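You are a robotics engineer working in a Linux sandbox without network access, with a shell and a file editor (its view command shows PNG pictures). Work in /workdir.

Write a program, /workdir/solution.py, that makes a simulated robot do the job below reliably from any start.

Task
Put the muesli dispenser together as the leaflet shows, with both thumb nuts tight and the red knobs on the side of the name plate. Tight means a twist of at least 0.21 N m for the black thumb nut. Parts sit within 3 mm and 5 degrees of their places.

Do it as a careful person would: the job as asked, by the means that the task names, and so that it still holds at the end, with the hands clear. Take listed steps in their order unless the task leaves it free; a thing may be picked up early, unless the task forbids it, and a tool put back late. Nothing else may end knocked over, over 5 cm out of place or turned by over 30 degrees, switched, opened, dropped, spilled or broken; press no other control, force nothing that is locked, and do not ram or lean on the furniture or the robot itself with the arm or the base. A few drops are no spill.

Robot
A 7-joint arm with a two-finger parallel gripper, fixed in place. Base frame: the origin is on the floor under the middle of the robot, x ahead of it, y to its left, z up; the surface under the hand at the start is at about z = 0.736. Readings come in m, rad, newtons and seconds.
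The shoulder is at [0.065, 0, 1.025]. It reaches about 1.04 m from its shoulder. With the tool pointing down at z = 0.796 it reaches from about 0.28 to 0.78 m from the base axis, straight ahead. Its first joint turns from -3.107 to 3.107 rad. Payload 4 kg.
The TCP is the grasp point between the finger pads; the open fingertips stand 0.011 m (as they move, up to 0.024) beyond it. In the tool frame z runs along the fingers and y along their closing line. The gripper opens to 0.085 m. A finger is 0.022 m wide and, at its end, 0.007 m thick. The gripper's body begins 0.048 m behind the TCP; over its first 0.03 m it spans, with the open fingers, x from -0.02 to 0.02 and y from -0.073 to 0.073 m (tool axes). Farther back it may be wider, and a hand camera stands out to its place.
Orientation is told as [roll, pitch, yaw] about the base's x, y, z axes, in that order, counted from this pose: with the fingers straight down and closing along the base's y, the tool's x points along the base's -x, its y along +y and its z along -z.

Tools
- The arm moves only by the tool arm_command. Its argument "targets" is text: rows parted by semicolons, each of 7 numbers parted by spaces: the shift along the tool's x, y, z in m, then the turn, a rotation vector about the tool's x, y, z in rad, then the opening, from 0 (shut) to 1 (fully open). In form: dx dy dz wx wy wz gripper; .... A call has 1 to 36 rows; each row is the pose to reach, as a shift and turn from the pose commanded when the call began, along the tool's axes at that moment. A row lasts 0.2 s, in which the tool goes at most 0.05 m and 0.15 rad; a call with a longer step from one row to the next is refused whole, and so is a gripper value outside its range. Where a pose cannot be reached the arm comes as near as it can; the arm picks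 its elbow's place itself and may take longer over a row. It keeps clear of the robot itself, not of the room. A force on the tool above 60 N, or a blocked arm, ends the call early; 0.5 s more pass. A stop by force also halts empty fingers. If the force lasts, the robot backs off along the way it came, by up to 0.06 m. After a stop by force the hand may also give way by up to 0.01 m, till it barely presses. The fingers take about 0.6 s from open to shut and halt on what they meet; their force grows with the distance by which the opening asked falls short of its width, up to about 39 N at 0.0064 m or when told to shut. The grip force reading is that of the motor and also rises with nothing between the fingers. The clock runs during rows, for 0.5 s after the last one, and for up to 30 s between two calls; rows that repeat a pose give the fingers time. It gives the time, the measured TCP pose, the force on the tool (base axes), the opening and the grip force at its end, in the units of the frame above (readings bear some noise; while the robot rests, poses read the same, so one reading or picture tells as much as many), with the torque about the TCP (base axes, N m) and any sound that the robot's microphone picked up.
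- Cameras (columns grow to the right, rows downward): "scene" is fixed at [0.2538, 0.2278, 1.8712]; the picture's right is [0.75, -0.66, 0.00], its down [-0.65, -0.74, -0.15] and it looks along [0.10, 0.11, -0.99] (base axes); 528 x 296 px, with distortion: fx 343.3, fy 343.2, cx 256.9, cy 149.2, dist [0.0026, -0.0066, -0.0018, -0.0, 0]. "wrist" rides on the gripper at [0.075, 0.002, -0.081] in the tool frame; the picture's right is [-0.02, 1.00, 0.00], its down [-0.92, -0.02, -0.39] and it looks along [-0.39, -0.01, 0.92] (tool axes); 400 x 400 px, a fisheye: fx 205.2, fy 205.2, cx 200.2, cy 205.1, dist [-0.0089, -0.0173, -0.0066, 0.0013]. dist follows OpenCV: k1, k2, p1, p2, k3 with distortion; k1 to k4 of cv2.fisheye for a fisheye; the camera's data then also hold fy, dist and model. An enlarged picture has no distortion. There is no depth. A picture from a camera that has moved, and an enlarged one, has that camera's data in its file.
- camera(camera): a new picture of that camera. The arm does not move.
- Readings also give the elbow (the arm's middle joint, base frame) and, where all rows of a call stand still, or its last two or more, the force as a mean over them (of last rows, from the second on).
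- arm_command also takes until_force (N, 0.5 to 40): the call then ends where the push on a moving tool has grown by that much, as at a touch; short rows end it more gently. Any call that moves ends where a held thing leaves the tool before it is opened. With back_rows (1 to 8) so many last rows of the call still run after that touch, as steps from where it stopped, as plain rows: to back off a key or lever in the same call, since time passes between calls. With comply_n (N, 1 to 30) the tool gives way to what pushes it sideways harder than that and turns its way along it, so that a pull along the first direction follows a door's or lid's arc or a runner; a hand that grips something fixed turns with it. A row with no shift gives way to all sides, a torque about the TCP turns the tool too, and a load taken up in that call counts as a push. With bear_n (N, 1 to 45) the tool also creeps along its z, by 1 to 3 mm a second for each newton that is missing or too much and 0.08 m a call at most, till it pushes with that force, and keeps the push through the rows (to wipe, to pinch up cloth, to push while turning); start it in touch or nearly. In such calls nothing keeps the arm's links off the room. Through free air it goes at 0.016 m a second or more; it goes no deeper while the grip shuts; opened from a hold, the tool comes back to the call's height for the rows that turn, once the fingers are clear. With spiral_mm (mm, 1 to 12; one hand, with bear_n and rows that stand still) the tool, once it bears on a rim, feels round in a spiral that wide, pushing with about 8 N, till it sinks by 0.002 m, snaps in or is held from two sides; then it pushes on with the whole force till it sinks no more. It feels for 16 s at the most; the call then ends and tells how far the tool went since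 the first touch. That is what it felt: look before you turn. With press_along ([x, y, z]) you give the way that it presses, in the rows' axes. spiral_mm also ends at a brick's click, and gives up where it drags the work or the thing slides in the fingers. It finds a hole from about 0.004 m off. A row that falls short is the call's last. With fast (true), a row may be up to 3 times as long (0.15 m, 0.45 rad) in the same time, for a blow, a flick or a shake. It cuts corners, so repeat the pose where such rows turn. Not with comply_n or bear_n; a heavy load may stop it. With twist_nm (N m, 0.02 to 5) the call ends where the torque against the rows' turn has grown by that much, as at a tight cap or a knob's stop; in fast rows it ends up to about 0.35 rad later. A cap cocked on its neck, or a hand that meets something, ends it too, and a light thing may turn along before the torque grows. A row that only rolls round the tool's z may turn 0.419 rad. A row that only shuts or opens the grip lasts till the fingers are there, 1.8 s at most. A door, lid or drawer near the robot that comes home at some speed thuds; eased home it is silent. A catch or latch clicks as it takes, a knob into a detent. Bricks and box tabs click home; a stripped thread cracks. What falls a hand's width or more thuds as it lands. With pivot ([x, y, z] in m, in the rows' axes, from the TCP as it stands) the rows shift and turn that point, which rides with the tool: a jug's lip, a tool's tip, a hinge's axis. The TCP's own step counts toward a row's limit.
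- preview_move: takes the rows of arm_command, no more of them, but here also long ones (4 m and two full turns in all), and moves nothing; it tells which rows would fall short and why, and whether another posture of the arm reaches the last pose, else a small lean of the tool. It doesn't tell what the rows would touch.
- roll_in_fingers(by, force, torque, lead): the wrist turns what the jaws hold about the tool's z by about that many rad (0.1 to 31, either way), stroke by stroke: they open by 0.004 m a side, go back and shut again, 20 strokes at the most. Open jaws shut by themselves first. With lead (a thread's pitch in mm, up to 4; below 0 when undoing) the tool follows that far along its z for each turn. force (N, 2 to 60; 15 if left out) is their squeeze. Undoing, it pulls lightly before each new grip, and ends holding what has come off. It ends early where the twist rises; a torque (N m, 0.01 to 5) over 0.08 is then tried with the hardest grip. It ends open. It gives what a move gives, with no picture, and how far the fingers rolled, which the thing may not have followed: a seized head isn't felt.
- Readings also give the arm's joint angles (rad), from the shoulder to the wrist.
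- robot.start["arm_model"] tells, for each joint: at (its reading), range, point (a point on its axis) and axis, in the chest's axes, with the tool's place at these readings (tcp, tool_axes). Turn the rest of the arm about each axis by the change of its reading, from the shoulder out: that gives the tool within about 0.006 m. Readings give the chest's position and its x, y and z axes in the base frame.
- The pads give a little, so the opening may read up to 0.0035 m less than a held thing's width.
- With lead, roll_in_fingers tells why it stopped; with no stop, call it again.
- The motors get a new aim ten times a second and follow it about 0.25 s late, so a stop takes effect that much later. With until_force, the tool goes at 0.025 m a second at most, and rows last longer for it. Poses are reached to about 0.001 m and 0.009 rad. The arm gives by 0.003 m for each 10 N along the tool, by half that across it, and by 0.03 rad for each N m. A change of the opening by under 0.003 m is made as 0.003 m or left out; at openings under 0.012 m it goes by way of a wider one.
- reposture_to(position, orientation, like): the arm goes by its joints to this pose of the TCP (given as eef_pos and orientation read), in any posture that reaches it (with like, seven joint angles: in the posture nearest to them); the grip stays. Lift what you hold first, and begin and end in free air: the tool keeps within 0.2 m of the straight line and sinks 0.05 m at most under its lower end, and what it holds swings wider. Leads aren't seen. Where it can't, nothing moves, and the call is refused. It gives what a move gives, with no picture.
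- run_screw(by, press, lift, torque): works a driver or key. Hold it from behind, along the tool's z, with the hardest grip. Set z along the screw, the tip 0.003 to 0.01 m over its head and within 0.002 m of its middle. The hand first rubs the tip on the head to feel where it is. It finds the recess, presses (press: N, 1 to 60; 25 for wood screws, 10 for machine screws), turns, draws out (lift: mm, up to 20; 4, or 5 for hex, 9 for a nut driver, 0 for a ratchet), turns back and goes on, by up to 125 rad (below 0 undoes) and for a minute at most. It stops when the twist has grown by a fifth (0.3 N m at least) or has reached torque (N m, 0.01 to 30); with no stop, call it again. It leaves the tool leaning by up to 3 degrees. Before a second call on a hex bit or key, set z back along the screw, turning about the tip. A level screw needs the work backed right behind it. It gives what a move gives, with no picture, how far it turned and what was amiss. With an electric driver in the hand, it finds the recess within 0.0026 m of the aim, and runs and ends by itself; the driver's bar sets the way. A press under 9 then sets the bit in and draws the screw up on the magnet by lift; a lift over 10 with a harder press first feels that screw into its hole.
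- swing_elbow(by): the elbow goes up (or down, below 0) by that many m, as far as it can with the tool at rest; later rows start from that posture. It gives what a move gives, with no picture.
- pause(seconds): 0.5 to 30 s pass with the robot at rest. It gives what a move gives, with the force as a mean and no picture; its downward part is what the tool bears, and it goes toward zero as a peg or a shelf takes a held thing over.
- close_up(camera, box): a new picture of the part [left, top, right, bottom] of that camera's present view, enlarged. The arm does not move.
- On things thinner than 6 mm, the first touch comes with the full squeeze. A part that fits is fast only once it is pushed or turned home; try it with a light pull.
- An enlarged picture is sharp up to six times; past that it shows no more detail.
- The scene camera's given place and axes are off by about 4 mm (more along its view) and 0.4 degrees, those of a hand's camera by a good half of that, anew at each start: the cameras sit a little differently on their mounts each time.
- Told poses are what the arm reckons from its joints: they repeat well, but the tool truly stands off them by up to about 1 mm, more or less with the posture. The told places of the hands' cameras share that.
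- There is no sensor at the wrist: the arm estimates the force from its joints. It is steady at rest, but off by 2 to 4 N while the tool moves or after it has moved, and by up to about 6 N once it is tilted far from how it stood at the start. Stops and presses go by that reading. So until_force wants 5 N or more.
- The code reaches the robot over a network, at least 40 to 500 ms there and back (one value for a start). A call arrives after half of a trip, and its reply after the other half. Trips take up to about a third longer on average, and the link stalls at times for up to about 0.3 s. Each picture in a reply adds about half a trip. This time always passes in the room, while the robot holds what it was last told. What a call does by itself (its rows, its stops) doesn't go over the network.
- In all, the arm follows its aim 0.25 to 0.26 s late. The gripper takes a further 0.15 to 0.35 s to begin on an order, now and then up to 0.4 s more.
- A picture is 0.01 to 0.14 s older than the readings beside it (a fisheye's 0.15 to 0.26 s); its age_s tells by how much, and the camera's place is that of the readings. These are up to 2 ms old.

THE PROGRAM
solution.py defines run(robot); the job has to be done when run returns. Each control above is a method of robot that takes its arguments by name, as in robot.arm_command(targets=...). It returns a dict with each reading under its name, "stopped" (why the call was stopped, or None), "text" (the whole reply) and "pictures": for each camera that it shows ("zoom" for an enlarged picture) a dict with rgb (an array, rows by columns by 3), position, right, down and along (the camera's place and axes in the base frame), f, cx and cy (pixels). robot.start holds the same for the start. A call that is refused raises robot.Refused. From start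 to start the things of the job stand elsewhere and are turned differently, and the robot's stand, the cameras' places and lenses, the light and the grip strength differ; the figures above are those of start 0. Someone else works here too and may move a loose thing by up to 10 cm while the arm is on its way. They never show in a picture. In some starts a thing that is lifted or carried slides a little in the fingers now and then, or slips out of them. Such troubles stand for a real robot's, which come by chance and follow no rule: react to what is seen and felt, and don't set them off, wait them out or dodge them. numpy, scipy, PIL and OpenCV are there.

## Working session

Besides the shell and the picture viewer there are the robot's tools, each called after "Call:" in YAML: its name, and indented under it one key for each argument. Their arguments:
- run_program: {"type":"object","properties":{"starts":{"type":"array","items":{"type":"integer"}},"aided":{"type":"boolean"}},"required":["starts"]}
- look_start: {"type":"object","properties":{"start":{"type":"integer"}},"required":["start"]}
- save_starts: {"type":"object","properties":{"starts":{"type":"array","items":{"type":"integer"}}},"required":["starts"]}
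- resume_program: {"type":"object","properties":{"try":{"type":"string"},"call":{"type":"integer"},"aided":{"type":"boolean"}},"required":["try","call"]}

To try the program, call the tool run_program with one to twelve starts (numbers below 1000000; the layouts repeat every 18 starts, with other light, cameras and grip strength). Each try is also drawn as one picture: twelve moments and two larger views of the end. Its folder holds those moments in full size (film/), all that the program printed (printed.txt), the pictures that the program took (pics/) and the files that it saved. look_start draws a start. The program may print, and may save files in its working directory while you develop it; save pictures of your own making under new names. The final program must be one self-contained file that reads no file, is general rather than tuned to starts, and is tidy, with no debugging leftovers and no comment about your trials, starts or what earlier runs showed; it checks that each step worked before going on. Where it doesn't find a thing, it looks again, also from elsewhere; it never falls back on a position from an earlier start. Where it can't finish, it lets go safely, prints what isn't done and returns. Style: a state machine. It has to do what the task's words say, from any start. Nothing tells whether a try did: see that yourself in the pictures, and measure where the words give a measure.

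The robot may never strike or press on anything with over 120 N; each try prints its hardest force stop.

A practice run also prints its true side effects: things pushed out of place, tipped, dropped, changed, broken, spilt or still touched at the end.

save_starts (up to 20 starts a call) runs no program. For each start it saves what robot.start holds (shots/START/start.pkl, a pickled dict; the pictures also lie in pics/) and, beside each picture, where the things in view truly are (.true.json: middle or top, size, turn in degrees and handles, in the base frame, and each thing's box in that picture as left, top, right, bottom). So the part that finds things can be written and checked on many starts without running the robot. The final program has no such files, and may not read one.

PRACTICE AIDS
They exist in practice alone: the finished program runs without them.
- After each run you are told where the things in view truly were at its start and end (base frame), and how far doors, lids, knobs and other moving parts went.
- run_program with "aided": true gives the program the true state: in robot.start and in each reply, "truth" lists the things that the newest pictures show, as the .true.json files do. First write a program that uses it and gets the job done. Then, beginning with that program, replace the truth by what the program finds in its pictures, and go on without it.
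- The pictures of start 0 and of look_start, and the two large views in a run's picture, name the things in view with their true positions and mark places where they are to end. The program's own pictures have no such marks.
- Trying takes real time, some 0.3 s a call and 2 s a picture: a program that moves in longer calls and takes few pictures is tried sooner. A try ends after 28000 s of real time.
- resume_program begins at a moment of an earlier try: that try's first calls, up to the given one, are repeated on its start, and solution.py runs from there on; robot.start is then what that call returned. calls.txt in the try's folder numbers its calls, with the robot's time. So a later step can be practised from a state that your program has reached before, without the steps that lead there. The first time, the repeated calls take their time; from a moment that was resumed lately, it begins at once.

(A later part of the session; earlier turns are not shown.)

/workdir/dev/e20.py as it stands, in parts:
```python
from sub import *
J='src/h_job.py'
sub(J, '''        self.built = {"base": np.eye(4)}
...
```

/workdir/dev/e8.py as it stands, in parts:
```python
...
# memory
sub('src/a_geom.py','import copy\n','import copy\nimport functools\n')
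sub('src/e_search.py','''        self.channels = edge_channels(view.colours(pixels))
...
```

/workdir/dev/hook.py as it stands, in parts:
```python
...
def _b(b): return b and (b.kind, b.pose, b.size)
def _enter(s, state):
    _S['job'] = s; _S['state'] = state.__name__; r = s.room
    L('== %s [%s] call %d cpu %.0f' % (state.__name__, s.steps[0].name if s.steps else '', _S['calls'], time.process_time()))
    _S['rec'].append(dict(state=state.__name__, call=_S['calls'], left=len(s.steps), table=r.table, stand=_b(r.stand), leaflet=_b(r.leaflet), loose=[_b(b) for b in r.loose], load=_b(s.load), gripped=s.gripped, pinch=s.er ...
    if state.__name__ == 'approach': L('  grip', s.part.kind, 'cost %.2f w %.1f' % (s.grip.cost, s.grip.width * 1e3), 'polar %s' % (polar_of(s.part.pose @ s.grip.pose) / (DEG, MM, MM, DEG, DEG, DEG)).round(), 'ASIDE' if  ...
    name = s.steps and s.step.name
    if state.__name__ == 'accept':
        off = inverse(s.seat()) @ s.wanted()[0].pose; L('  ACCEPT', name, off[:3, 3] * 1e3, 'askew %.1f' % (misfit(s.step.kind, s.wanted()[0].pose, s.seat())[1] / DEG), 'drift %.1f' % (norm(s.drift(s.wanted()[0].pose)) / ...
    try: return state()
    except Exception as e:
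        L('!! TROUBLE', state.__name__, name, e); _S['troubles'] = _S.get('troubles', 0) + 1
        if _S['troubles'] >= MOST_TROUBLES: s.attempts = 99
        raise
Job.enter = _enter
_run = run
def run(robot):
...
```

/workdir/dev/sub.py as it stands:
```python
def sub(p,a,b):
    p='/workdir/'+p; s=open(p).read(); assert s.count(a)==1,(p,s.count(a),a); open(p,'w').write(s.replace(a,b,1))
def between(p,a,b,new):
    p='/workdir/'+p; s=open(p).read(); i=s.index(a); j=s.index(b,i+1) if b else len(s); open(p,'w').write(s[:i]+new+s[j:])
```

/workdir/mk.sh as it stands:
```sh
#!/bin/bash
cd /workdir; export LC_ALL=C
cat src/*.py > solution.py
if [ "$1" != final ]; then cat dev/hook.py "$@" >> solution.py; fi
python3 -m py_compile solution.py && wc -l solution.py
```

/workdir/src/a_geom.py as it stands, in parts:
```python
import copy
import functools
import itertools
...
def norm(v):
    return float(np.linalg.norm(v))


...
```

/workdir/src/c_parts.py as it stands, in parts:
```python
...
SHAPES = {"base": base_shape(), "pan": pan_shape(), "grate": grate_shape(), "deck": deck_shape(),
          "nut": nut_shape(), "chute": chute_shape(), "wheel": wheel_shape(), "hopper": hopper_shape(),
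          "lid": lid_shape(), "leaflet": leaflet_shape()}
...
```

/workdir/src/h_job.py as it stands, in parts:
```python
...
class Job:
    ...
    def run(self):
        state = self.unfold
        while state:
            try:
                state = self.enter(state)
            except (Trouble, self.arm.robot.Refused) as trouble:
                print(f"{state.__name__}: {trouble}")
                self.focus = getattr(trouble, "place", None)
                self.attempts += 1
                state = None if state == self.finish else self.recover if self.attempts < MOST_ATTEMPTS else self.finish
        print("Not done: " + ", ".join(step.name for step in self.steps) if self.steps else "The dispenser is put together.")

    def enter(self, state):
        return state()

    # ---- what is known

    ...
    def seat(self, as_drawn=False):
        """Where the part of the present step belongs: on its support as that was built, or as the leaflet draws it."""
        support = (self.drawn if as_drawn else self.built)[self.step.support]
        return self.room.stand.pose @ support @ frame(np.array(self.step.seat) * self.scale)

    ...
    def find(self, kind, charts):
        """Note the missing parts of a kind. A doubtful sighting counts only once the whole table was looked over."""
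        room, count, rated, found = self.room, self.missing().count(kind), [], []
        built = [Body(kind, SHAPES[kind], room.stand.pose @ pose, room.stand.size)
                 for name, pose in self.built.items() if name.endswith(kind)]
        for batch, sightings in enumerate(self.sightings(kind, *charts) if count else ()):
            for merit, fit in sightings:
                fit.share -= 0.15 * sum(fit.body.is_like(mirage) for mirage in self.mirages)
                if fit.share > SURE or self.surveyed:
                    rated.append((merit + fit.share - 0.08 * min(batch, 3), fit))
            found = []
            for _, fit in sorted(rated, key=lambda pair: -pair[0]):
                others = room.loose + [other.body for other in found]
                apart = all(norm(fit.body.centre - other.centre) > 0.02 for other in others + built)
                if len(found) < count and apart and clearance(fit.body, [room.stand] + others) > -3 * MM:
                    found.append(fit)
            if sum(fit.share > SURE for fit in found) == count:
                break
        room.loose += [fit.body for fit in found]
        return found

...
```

```bash
cd /workdir && cat src/b_shape.py; sed -n 1,60p src/c_parts.py
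```

```text
# -------------------------------------------------------------------- shapes

PLAIN, DARK, WHITE, RED, HAND = range(5)


def circle(radius, sides=48):
    angles = np.arange(sides) * 2 * math.pi / sides
    return radius * np.stack([np.cos(angles), np.sin(angles)], 1)


def oblong(half_x, half_y, corner=0.0):
    """Outline of a rectangle, anticlockwise, its corners rounded or not."""
    points = []
    for k, (sx, sy) in enumerate(((1, 1), (-1, 1), (-1, -1), (1, -1))):
        for angle in (k + np.linspace(0, 1, 4 if corner else 1)) * math.pi / 2:
            points.append((sx * (half_x - corner) + corner * math.cos(angle),
                           sy * (half_y - corner) + corner * math.sin(angle)))
    return np.array(points)


def level(outline, z):
    return np.column_stack([outline, np.full(len(outline), float(z))])


def along_line(corners, spacing, closed=False):
    """Evenly spaced points on a polyline, and its direction at each."""
    corners = np.asarray(corners, float)
    if closed:
        corners = np.vstack([corners, corners[:1]])
    steps = np.diff(corners, axis=0)
    ends = np.cumsum(np.linalg.norm(steps, axis=1))
    count = max(1, int(ends[-1] / spacing + 0.537))
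    at = (np.arange(count) + 0.5) * ends[-1] / count
    piece = np.searchsorted(ends, at)
    directions = unit(steps[piece])
    return corners[piece + 1] - directions * (ends[piece] - at)[:, None], directions


class Shape:
    """A thing's form in mm: convex solids, and points on the edges that a camera may see, to within the blur.

    A hollow one has round openings (radius, height); its inner edges show where one can look through them all.
    """

    def __init__(self, spacing, blur=0.75, glossy=False, openings=((0, 0),)):
        self.spacing, self.blur, self.glossy, self.openings = spacing, blur, glossy, openings
        self.solids = []
        self.points = np.zeros((0, 3))
        self.directions = np.zeros((0, 3))
        self.radii = np.zeros(0)
        self.always = np.zeros(0, bool)
        self.corners, self.centre, self.reach = np.zeros((0, 3)), np.zeros(3), 0.0

    def edge(self, corners, closed=False, radius=0.0, always=False, spacing=None):
        """A sharp edge, or both sides of a rod. With always, it shows also where it is no outline."""
        points, directions = along_line(corners, spacing or self.spacing, closed)
        for side in (radius, -radius) if radius else (0.0,):
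            self.points = np.vstack([self.points, points])
            self.directions = np.vstack([self.directions, directions])
            self.radii = np.append(self.radii, np.full(len(points), side))
            self.always = np.append(self.always, np.full(len(points), always))

    def solid(self, corners, paint):
        planes = np.unique(ConvexHull(corners).equations.round(4), axis=0)
        centre = (corners.min(0) + corners.max(0)) / 2
        self.solids.append((planes, paint, centre, np.linalg.norm(corners - centre, axis=1).max(), corners))
        self.corners = np.vstack([solid[4] for solid in self.solids])
        self.centre = (self.corners.min(0) + self.corners.max(0)) / 2
        self.reach = np.linalg.norm(self.corners - self.centre, axis=1).max()

    def prism(self, foot, top, paint=PLAIN, place=np.eye(4), ribs=True, spacing=None):
        foot, top = carry(place, foot), carry(place, top)
        self.solid(np.vstack([foot, top]), paint)
        self.edge(foot, closed=True, spacing=spacing)
        self.edge(top, closed=True, spacing=spacing)
        for rib in zip(foot, top) if ribs else ():
            self.edge(rib, spacing=spacing)

    def block(self, x, y, z, paint=PLAIN, place=np.eye(4), rounding=0.0):
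        low, high = np.sort([x, y, z]).T + np.array([[rounding], [-rounding]])
        outline = oblong(*(high - low)[:2] / 2) + (high + low)[:2] / 2
        foot, top = level(outline, low[2]), level(outline, high[2])
        if not rounding:
            self.prism(foot, top, paint, place)
            return
        ball = rounding * unit(np.mgrid[-1:2, -1:2, -1:2].reshape(3, -1).T)
        self.solid(carry(place, (np.vstack([foot, top])[:, None] + ball).reshape(-1, 3)), paint)
        for k in range(4):
            for rod in ((foot[k - 1], foot[k]), (top[k - 1], top[k]), (foot[k], top[k])):
                self.edge(carry(place, rod), radius=rounding)

    def drum(self, radius, z, paint=PLAIN, place=np.eye(4), top_radius=None, spacing=None):
        sides = 72 if radius > 30 else 36
        foot, top = level(circle(radius, sides), z[0]), level(circle(top_radius or radius, sides), z[1])
        self.prism(foot, top, paint, place, ribs=False, spacing=spacing)
        if top_radius is None:
            self.edge(carry(place, [(0, 0, z[0]), (0, 0, z[1])]), radius=radius, spacing=spacing)


class Body:
    """A shape at a place and in a size."""

    def __init__(self, kind, shape, pose, size=1.0):
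        self.kind, self.shape, self.pose, self.size = kind, shape, pose, size

    def at(self, pose):
        return Body(self.kind, self.shape, pose, self.size)

    def point(self, local):
        return carry(self.pose, np.asarray(local, float) * self.size * MM)

    def local(self, points):
        return carry(inverse(self.pose), points) / (self.size * MM)

    def seat(self, local, yaw=0.0):
        """The pose at a point of the body, turned about the body's z."""
        return self.pose @ upright(np.asarray(local, float) * self.size * MM, yaw)

    @property
    def position(self):
        return self.pose[:3, 3]

    @property
    def centre(self):
        return self.point(self.shape.centre)

    @property
    def reach(self):
        return self.shape.reach * self.size * MM

    @property
    def bottom(self):
        return self.corners()[:, 2].min()

    def is_like(self, other):
        distance, angle = misfit(self.kind, self.pose, other.pose)
        return self.kind == other.kind and distance < 6 * MM and angle < 10 * DEG

    def first_hits(self, eye, rays, depth, paint):
        """Lower depth, and set paint, where the unit rays from the eye meet this body first."""
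        origin, rays = self.local(eye), rays @ self.pose[:3, :3]
        for planes, colour, centre, reach, _ in self.shape.solids:
            offset = centre - origin
            near = np.flatnonzero(offset @ offset - (rays @ offset) ** 2 < reach ** 2)
            if not near.size:
                continue
            slope = rays[near] @ planes[:, :3].T + 1e-12
            cut = -(planes[:, :3] @ origin + planes[:, 3]) / slope * self.size * MM
            enter = np.where(slope < 0, cut, -np.inf).max(1)
            hit = (enter > 0) & (enter < np.where(slope > 0, cut, np.inf).min(1)) & (enter < depth[near])
            depth[near[hit]], paint[near[hit]] = enter[hit], colour

    def seen_through(self, eye, points):
        eye = self.local(eye)
        rays = self.local(points) - eye
        slopes = rays[:, :2] / (rays[:, 2:] + 1e-9)
        return np.all([np.linalg.norm(eye[:2] + slopes * (height - eye[2]), axis=1) < radius
                       for radius, height in self.shape.openings], 0)

    def distance_to(self, points, limit):
        """A lower bound on the distance from the points, no more than the limit."""
        scale = self.size * MM
        points, least = self.local(points), limit / scale
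        points = points[np.linalg.norm(points - self.shape.centre, axis=1) < self.shape.reach + least]
        for planes, _, _, _, corners in self.shape.solids if len(points) else ():
            outside = np.maximum(np.maximum(corners.min(0) - points, points - corners.max(0)), 0)
            rough = np.linalg.norm(outside, axis=1)
            near = rough <= max(least, 0)
            if near.any():
                depth = (points[near] @ planes[:, :3].T + planes[:, 3]).max(1)
                least = min(least, np.where(depth > 0, np.maximum(depth, rough[near]), depth).min())
        return least * scale

    def skin(self):
        return self.point(self.shape.points)

    def corners(self):
        return self.point(self.shape.corners)

    def joined(self, other):
        """One body made of this one and another that sits on it."""
        shape, added = copy.deepcopy(self.shape), other.shape
        for _, paint, _, _, corners in added.solids:
            shape.solid(self.local(other.point(corners)), paint)
        shape.points = np.vstack([shape.points, self.local(other.skin())])
        shape.directions = np.vstack([shape.directions, added.directions @ other.pose[:3, :3].T @ self.pose[:3, :3]])
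        shape.radii, shape.always = np.append(shape.radii, added.radii), np.append(shape.always, added.always)
        return Body(self.kind, shape, self.pose, self.size)


def clearance(body, others, limit=0.02):
    """How near a body comes to any of the others, up to the limit."""
    least, skin = limit, body.skin()
    for other in others:
        if norm(other.centre - body.centre) < other.reach + body.reach + least:
            least = other.distance_to(skin, least)
            if least < 0:
                break
            least = body.distance_to(other.skin()[::2], least)
    return least


# ------------------------------------------------ the kit, in mm at full size

PLATE_TOP, POST_X, COLLAR_TOP, STUD_TOP = 13.3, 135.0, 130.7, 148.7
PLATE_HALF, RAIL_TOP = (155.0, 75.0), 21.0
PAN_SEAT, PAN_FLOOR, PAN_TOP = 14.0, 3.8, 18.0
TAB_X, TAB_TOP = 88.0, 32.0
DECK_TOP, WINDOW_X = 10.0, 58.0
NUT_TOP, NUT_FLATS = 16.0, 27.0
CHUTE_SHOULDER, CHUTE_AXLE, CHUTE_TOP = 28.0, 54.0, 90.0
WHEEL_AXLE = 18.3
HOPPER_FLANGE, HOPPER_TOP = 10.0, 136.0
LID_BRIM, LID_TOP = 8.0, 36.0
ALONG_Y = frame(rotation=turn([-math.pi / 2, 0, 0]))
SIDES = (-1, 1)


def base_shape():
    """The name plate is on the side of -y."""
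    shape = Shape(5)
    shape.block(*np.outer(PLATE_HALF, SIDES), (0, PLATE_TOP), rounding=1)
    shape.block((-70, 70), (-75.5, -62), (1, PLATE_TOP + 0.3), RED)
    for side in SIDES:
        shape.block((-79.7, 79.7), (side * 56.5, side * 59.6), (PLATE_TOP, RAIL_TOP), DARK)
        shape.block((side * 111.5, side * 114.6), (-39.8, 39.8), (PLATE_TOP, RAIL_TOP), DARK)
        post = frame((side * POST_X, 0, 0))
        shape.drum(9, (PLATE_TOP, COLLAR_TOP - 4), place=post)
        shape.drum(15, (COLLAR_TOP - 4, COLLAR_TOP), place=post, spacing=2)
        shape.drum(4, (COLLAR_TOP, STUD_TOP - 2), place=post, spacing=1.5)
        shape.drum(4, (STUD_TOP - 2, STUD_TOP), place=post, top_radius=3, spacing=2)
    return shape


def pan_shape():
    """The very rim mirrors the ground, so the pan is drawn a little smaller than it is."""
    shape = Shape(7, blur=2.0, glossy=True)
    for z, k in itertools.product((1.5, PAN_TOP - 1.5), (4, 12)):
        rim = np.roll(level(oblong(107.7, 52.7, 4.2), z), k, 0)
        shape.edge(rim[:8], radius=1.5, spacing=3)
        shape.edge(rim[7:9], radius=1.5)
    section = [(109.2, 1.5), (108.7, 0.4), (107.7, 0), (107, 0), (107, 17.6), (107.7, 18), (108.7, 17.6), (109.2, 16.5)]
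    rings = np.array([level(oblong(half, half - 55, half - 103.5), z) for half, z in section])
    shape.solid(np.vstack([level(oblong(108, 53, 4), z) for z in (0, PAN_FLOOR)]), DARK)
    for k in range(4):
        for run in (np.arange(4 * k, 4 * k + 4), np.arange(4 * k - 1, 4 * k + 1)):
            shape.solid(rings[:, run].reshape(-1, 3), DARK)
    return shape


def grate_shape():
    shape = Shape(3, blur=1.2)
    shape.solid(np.vstack([level(oblong(103.5, 48.5, 11), z) for z in (9.5, 11.5)]), PLAIN)
    shape.edge(level(oblong(102, 47.3, 11), 10.5), closed=True, radius=1.5, always=True)
    for side in SIDES:
        shape.block((side * (TAB_X - 1.5), side * (TAB_X + 1.5)), (-16, 16), (11, TAB_TOP - 0.6), rounding=0.7)
        for foot in SIDES:
            shape.drum(2.8, (0, 9), place=frame((side * 94.3, foot * 43.2, 0)), spacing=4)
        # The bars stand off centre, so each half is drawn for one of the two ways round.
        for x in np.arange(-93, 97, 9):
            shape.edge([(side * x, 0, 11), (side * x, side * 42, 11)], radius=1.0, always=True, spacing=42)
```

```bash
cd /workdir && cat > dev/e23.py <<'E'
from sub import *
sub('src/h_job.py','''                state = self.enter(state)
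            except (Trouble, self.arm.robot.Refused) as trouble:
''','''                state = state()
            except (Trouble, self.arm.robot.Refused, np.linalg.LinAlgError, ValueError) as trouble:
''')
sub('src/h_job.py','''    def enter(self, state):
        return state()

''','')
sub('src/h_job.py','''                 for name, pose in self.built.items() if name.endswith(kind)]
''','''                 for name, pose in self.built.items() if name.endswith(kind)]
        spacing = {kind: max(0.7 * np.ptp(SHAPES[kind].corners, axis=0).min() * self.scale, 0.02)}
''')
sub('src/h_job.py','''                apart = all(norm(fit.body.centre - other.centre) > 0.02 for other in others + built)
''','''                apart = all(norm(fit.body.centre - other.centre) > spacing.get(other.kind, 0.02) for other in others + built)
''')
sub('src/a_geom.py','''import copy
''','''"""Puts the muesli dispenser together: pan, grate, deck, thumb nuts, chutes, wheels, hoppers and lids.

The parts are found by fitting their outlines to pictures from the wrist camera. Each one is looked at
again before it is gripped, in the fingers and on its seat. The class Job at the end is the state machine.
"""
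import copy
''')
sub('dev/hook.py','''def _enter(s, state):
''','''def _enter(s, state):
    state = state.__get__(s)
''')
sub('dev/hook.py','''Job.enter = _enter
''','''def _state(name):
    f = getattr(Job, name)
    setattr(Job, name, functools.wraps(f)(lambda s: _enter(s, f)))
for _n in 'unfold survey find_base calibrate look_about review find_parts choose plan approach grasp lift set_down bring align insert retry start_thread tighten release check inspect accept recover finish'.split(): _state(_n)
''')
E
cd dev && python3 e23.py && cd .. && cat dev/drop.py && sed -n 60,200p src/c_parts.py && ./mk.sh final && python3 -m pyflakes solution.py; awk 'length>125' solution.py | wc -l
```

```text
# development only: lets parts fall on purpose to exercise the recovery, and skips steps that fail
MOST_CALLS, MOST_TROUBLES, THREAD_TURN, MOST_ATTEMPTS = 1400, 99, 1.0, 9
DROP = dict(pan=0.4, grate=0.4, deck=0.4, nut=0.5, chute=0.6, wheel=0.6, hopper=0.8, lid=0.7)
_D = dict(done=set(), rng=None)
_travel = Job.travel
def _tr(s, goal):
    if _S['state'] == 'bring' and s.step.name not in _D['done']:
        _D['done'].add(s.step.name); rng = _D['rng'] = _D['rng'] or np.random.default_rng(int(s.room.table * 1e7))
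        if rng.random() < DROP.get(s.step.kind, 0):
            share = 0 if rng.random() < 0.4 else rng.uniform(0.2, 0.85)
            rows = [p for leg in s.room.route(s.arm.pose, goal, s.arm.opening, s.load) if max(gap_between(leg[0], leg[-1])) > 1e-4 for p in paced(leg, 0.7)]
            s.arm.follow(rows[:int(share * len(rows))]); h = s.held()
            L('## DROP', s.step.name, 'share %.2f height %.0f at' % (share, (h.bottom - s.room.table) * 1e3), h.centre * 1e3)
            s.arm.grip(s.grip.width + 0.012); s.arm.grip(0); raise Trouble('test drop')
    _travel(s, goal)
Job.travel = _tr
_seen_home = Job.seen_home
Job.seen_home = lambda s: s.step.kind == 'nut' or _seen_home(s)
_finish = Job.finish
def finish(s):
    if not s.steps or s.step.kind == 'deck' or not s.grips: return _finish(s)
    L('## SKIP', s.step.name); s.empty_hand(); gone = [s.step.name]
    for st in s.steps:
        if st.support in gone: gone.append(st.name)
    s.steps = [st for st in s.steps if st.name not in gone]
    for b in sorted(s.room.loose, key=lambda b: s.room.rests(b) and lean_of(b.pose) < 0.1):
        if sum(o.kind == b.kind for o in s.room.loose) > sum(st.kind == b.kind for st in s.steps):
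            s.room.loose.remove(b); _D.setdefault('left', []).append(b)
    s.attempts, s.focus = 0, None
    return s.choose
Job.finish = finish
_bodies = Room.bodies
Room.bodies = lambda s, but=None: _bodies(s, but) + _D.get('left', [])
            shape.edge([(side * x, 0, 11), (side * x, side * 42, 11)], radius=1.0, always=True, spacing=42)
    return shape


def deck_shape():
    shape = Shape(4)
    height = (0.2, DECK_TOP - 0.3)
    shape.block((-34.2, 34.2), (-37.8, 37.8), height, RED)
    for side in SIDES:
        shape.block((side * 81.8, side * 99.7), (-37.8, 37.8), height, RED)
        shape.block((side * 99.7, side * 152.9), (-17.9, 17.9), height, RED)
        for rim in SIDES:
            shape.block((side * 34.2, side * 81.8), (rim * 23.8, rim * 37.8), height, RED)
        shape.drum(4.45, (DECK_TOP - 2, DECK_TOP - 0.25), DARK, frame((side * POST_X, 0, 0)), 4.45, 1.5)
    return shape


def nut_shape():
    shape = Shape(1.5, blur=0.6)
    shape.drum(8, (0, 5), DARK)
    shape.prism(level(circle(14, 12), 5), level(circle(14, 12), NUT_TOP), DARK, upright((0, 0, 0), 15 * DEG))
    shape.edge(shape.corners[-12:], closed=True, always=True, spacing=2.4)
    for radius, z in ((7.9, 0), (4.2, 0), (4.2, NUT_TOP)):
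        shape.edge(level(circle(radius), z), closed=True, always=True)
    return shape


def chute_shape():
    """The slots are in the walls at either end of y."""
    shape = Shape(2.5)
    floor = CHUTE_SHOULDER + 4
    shape.prism(level(oblong(20, 20), 0), level(oblong(23, 23), 16))
    shape.block((-23, 23), (-23, 23), (16, CHUTE_SHOULDER))
    shape.block((-29, 29), (-29, 29), (CHUTE_SHOULDER, floor))
    cheek = [(4.5, floor), (25, floor), (25, CHUTE_TOP), (7.4, CHUTE_TOP), (4.5, CHUTE_TOP - 5)]
    for side in SIDES:
        shape.block((side * 25, side * 29), (-29, 29), (floor, CHUTE_TOP))
        shape.block((-4.5, 4.5), (side * 25, side * 29), (floor, CHUTE_AXLE - 4))
        for half in SIDES:
            shape.prism(*[np.array([(half * x, side * y, z) for x, z in cheek]) for y in (25, 29)])
    return shape


def wheel_shape():
    """About the middle of the paddles; the knob is on the side of -y."""
    shape = Shape(2.5)
    for k in range(3):
        shape.block((-20.5, 20.5), (-22, 22), (-1.55, 1.55), RED, frame(rotation=turn([0, k * math.pi / 3, 0])), 1.4)
    shape.drum(7, (-22, 22), RED, ALONG_Y)
    shape.drum(4, (-40, 34), PLAIN, ALONG_Y)
    shape.drum(14, (-43, -40), RED, ALONG_Y)
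    shape.block((-4, 4), (-63.1, -42), (-14.1, 14.1), RED, rounding=3.6)
    return shape


def hopper_shape():
    shape = Shape(4, openings=((19.9, 0), (20.2, 13), (46, HOPPER_TOP)))
    shape.drum(23.6, (0, HOPPER_FLANGE), top_radius=24.4)
    shape.drum(31.1, (HOPPER_FLANGE, 14))
    shape.drum(26, (14, 51), top_radius=49.6)
    shape.drum(50, (52, HOPPER_TOP - 0.3))
    shape.drum(50.35, (51.3, 54.2), DARK)
    shape.drum(50.35, (128.9, HOPPER_TOP - 0.35), DARK)
    for radius, z, spacing in ((19.8, 0, 1.5), (20.1, 13, 1.5), (47, HOPPER_TOP, 5)):
        shape.edge(level(circle(radius, 72), z), closed=True, always=True, spacing=spacing)
    return shape


def lid_shape():
    shape = Shape(3)
    shape.drum(43.5, (0, LID_BRIM), top_radius=46, spacing=6)
    shape.drum(52.1, (LID_BRIM, 11))
    shape.drum(51.5, (11, 15.5), top_radius=11.5)
    shape.drum(11.9, (15.5, LID_TOP - 2), DARK, spacing=1.5)
    shape.drum(11.9, (LID_TOP - 2, LID_TOP), DARK, top_radius=10, spacing=1.5)
    return shape


def leaflet_shape():
    """A board that leans back toward +y, taken as solid down to the table."""
    shape = Shape(12)
    profile = [(-104, 0), (-104, 4), (61, 287), (66, 284), (104, 0)]
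    shape.solid(np.array([(x, y, z) for x in (-227, 227) for y, z in profile], float), WHITE)
    shape.edge([(-227, -104, 4), (227, -104, 4), (227, 61, 287), (-227, 61, 287)], closed=True, always=True)
    return shape


SHAPES = {"base": base_shape(), "pan": pan_shape(), "grate": grate_shape(), "deck": deck_shape(),
          "nut": nut_shape(), "chute": chute_shape(), "wheel": wheel_shape(), "hopper": hopper_shape(),
          "lid": lid_shape(), "leaflet": leaflet_shape()}


# ------------------------------------------------------------ the hand's form

FULL_OPENING = 0.0853
HAND_SHAPES = {}


def fingertip(opening):
    """How far the fingertips stand beyond the TCP: the linkage carries them out as it shuts."""
    return math.sqrt(0.0575 ** 2 - (0.037 - (FULL_OPENING - opening) / 2) ** 2) - 0.033


def hand_shape(opening):
    """Fingers, linkage, body, wrist and the boxes of the cameras, about the TCP."""
    half, tip = opening / MM / 2, fingertip(opening) / MM
    swing = 0.8 * (1 - opening / FULL_OPENING)
    knuckle = np.array([30.6 + 31.5 * math.cos(swing) + 4.1 * math.sin(swing),
                        -83.5 + 31.5 * math.sin(swing) - 4.1 * math.cos(swing)])
    shape = Shape(7)

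    def plate(outline, depth):
        for side in SIDES:
            shape.prism(*[np.array([(x, side * y, z) for y, z in outline]) for x in (-depth, depth)], HAND)

    plate([(half, tip), (half + 7.5, tip), (half + 7.5, tip - 37.5), (half, tip - 37.5)], 11)
    plate([(half + 7, tip - 5), (half + 13, tip - 7), (half + 14.5, tip - 38), (half + 7, tip - 38)], 7.5)
    plate([(half + 2, tip - 39), (half + 13, tip - 38), (half + 30, tip - 47), knuckle + (7, 0),
           knuckle + (2, -7), (10, -85), (6, -75)], 19.5)
    shape.block((-31, 31), (-43, 43), (-112, -68), HAND, rounding=12)
    shape.block((-16, 16), (-20, 20), (-80, -57), HAND)
    shape.drum(38, (-140, -85), HAND, spacing=10)
    shape.drum(42, (-350, -140), HAND, spacing=20)
    shape.block((30, 92), (-47, 47), (-152, -118), HAND)
    shape.block((-66, -30), (-25, 25), (-113, -66), HAND)
    shape.block((-18, 18), (-23, 23), (-16, 16), HAND, frame((86, 0, -93), turn([0, -0.43, 0])))
    shape.block((30, 80), (-10, 10), (-115, -88), HAND)
    return shape


def hand_at(pose, opening):
    key = round(min(max(opening, 0), FULL_OPENING) / MM)
    if key not in HAND_SHAPES:
        HAND_SHAPES[key] = hand_shape(key * MM)
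    return Body("hand", HAND_SHAPES[key], pose)

2315 solution.py
2
python3.13: No module named pyflakes
```

```bash
cd /workdir && ./mk.sh final && grep -c "def enter" solution.py; grep -n "spacing" solution.py | tail -2 | cut -c1-160
```

```text
2315 solution.py
0
1881:        spacing = {kind: max(0.7 * np.ptp(SHAPES[kind].corners, axis=0).min() * self.scale, 0.02)}
1890:                apart = all(norm(fit.body.centre - other.centre) > spacing.get(other.kind, 0.02) for other in others + built)
```

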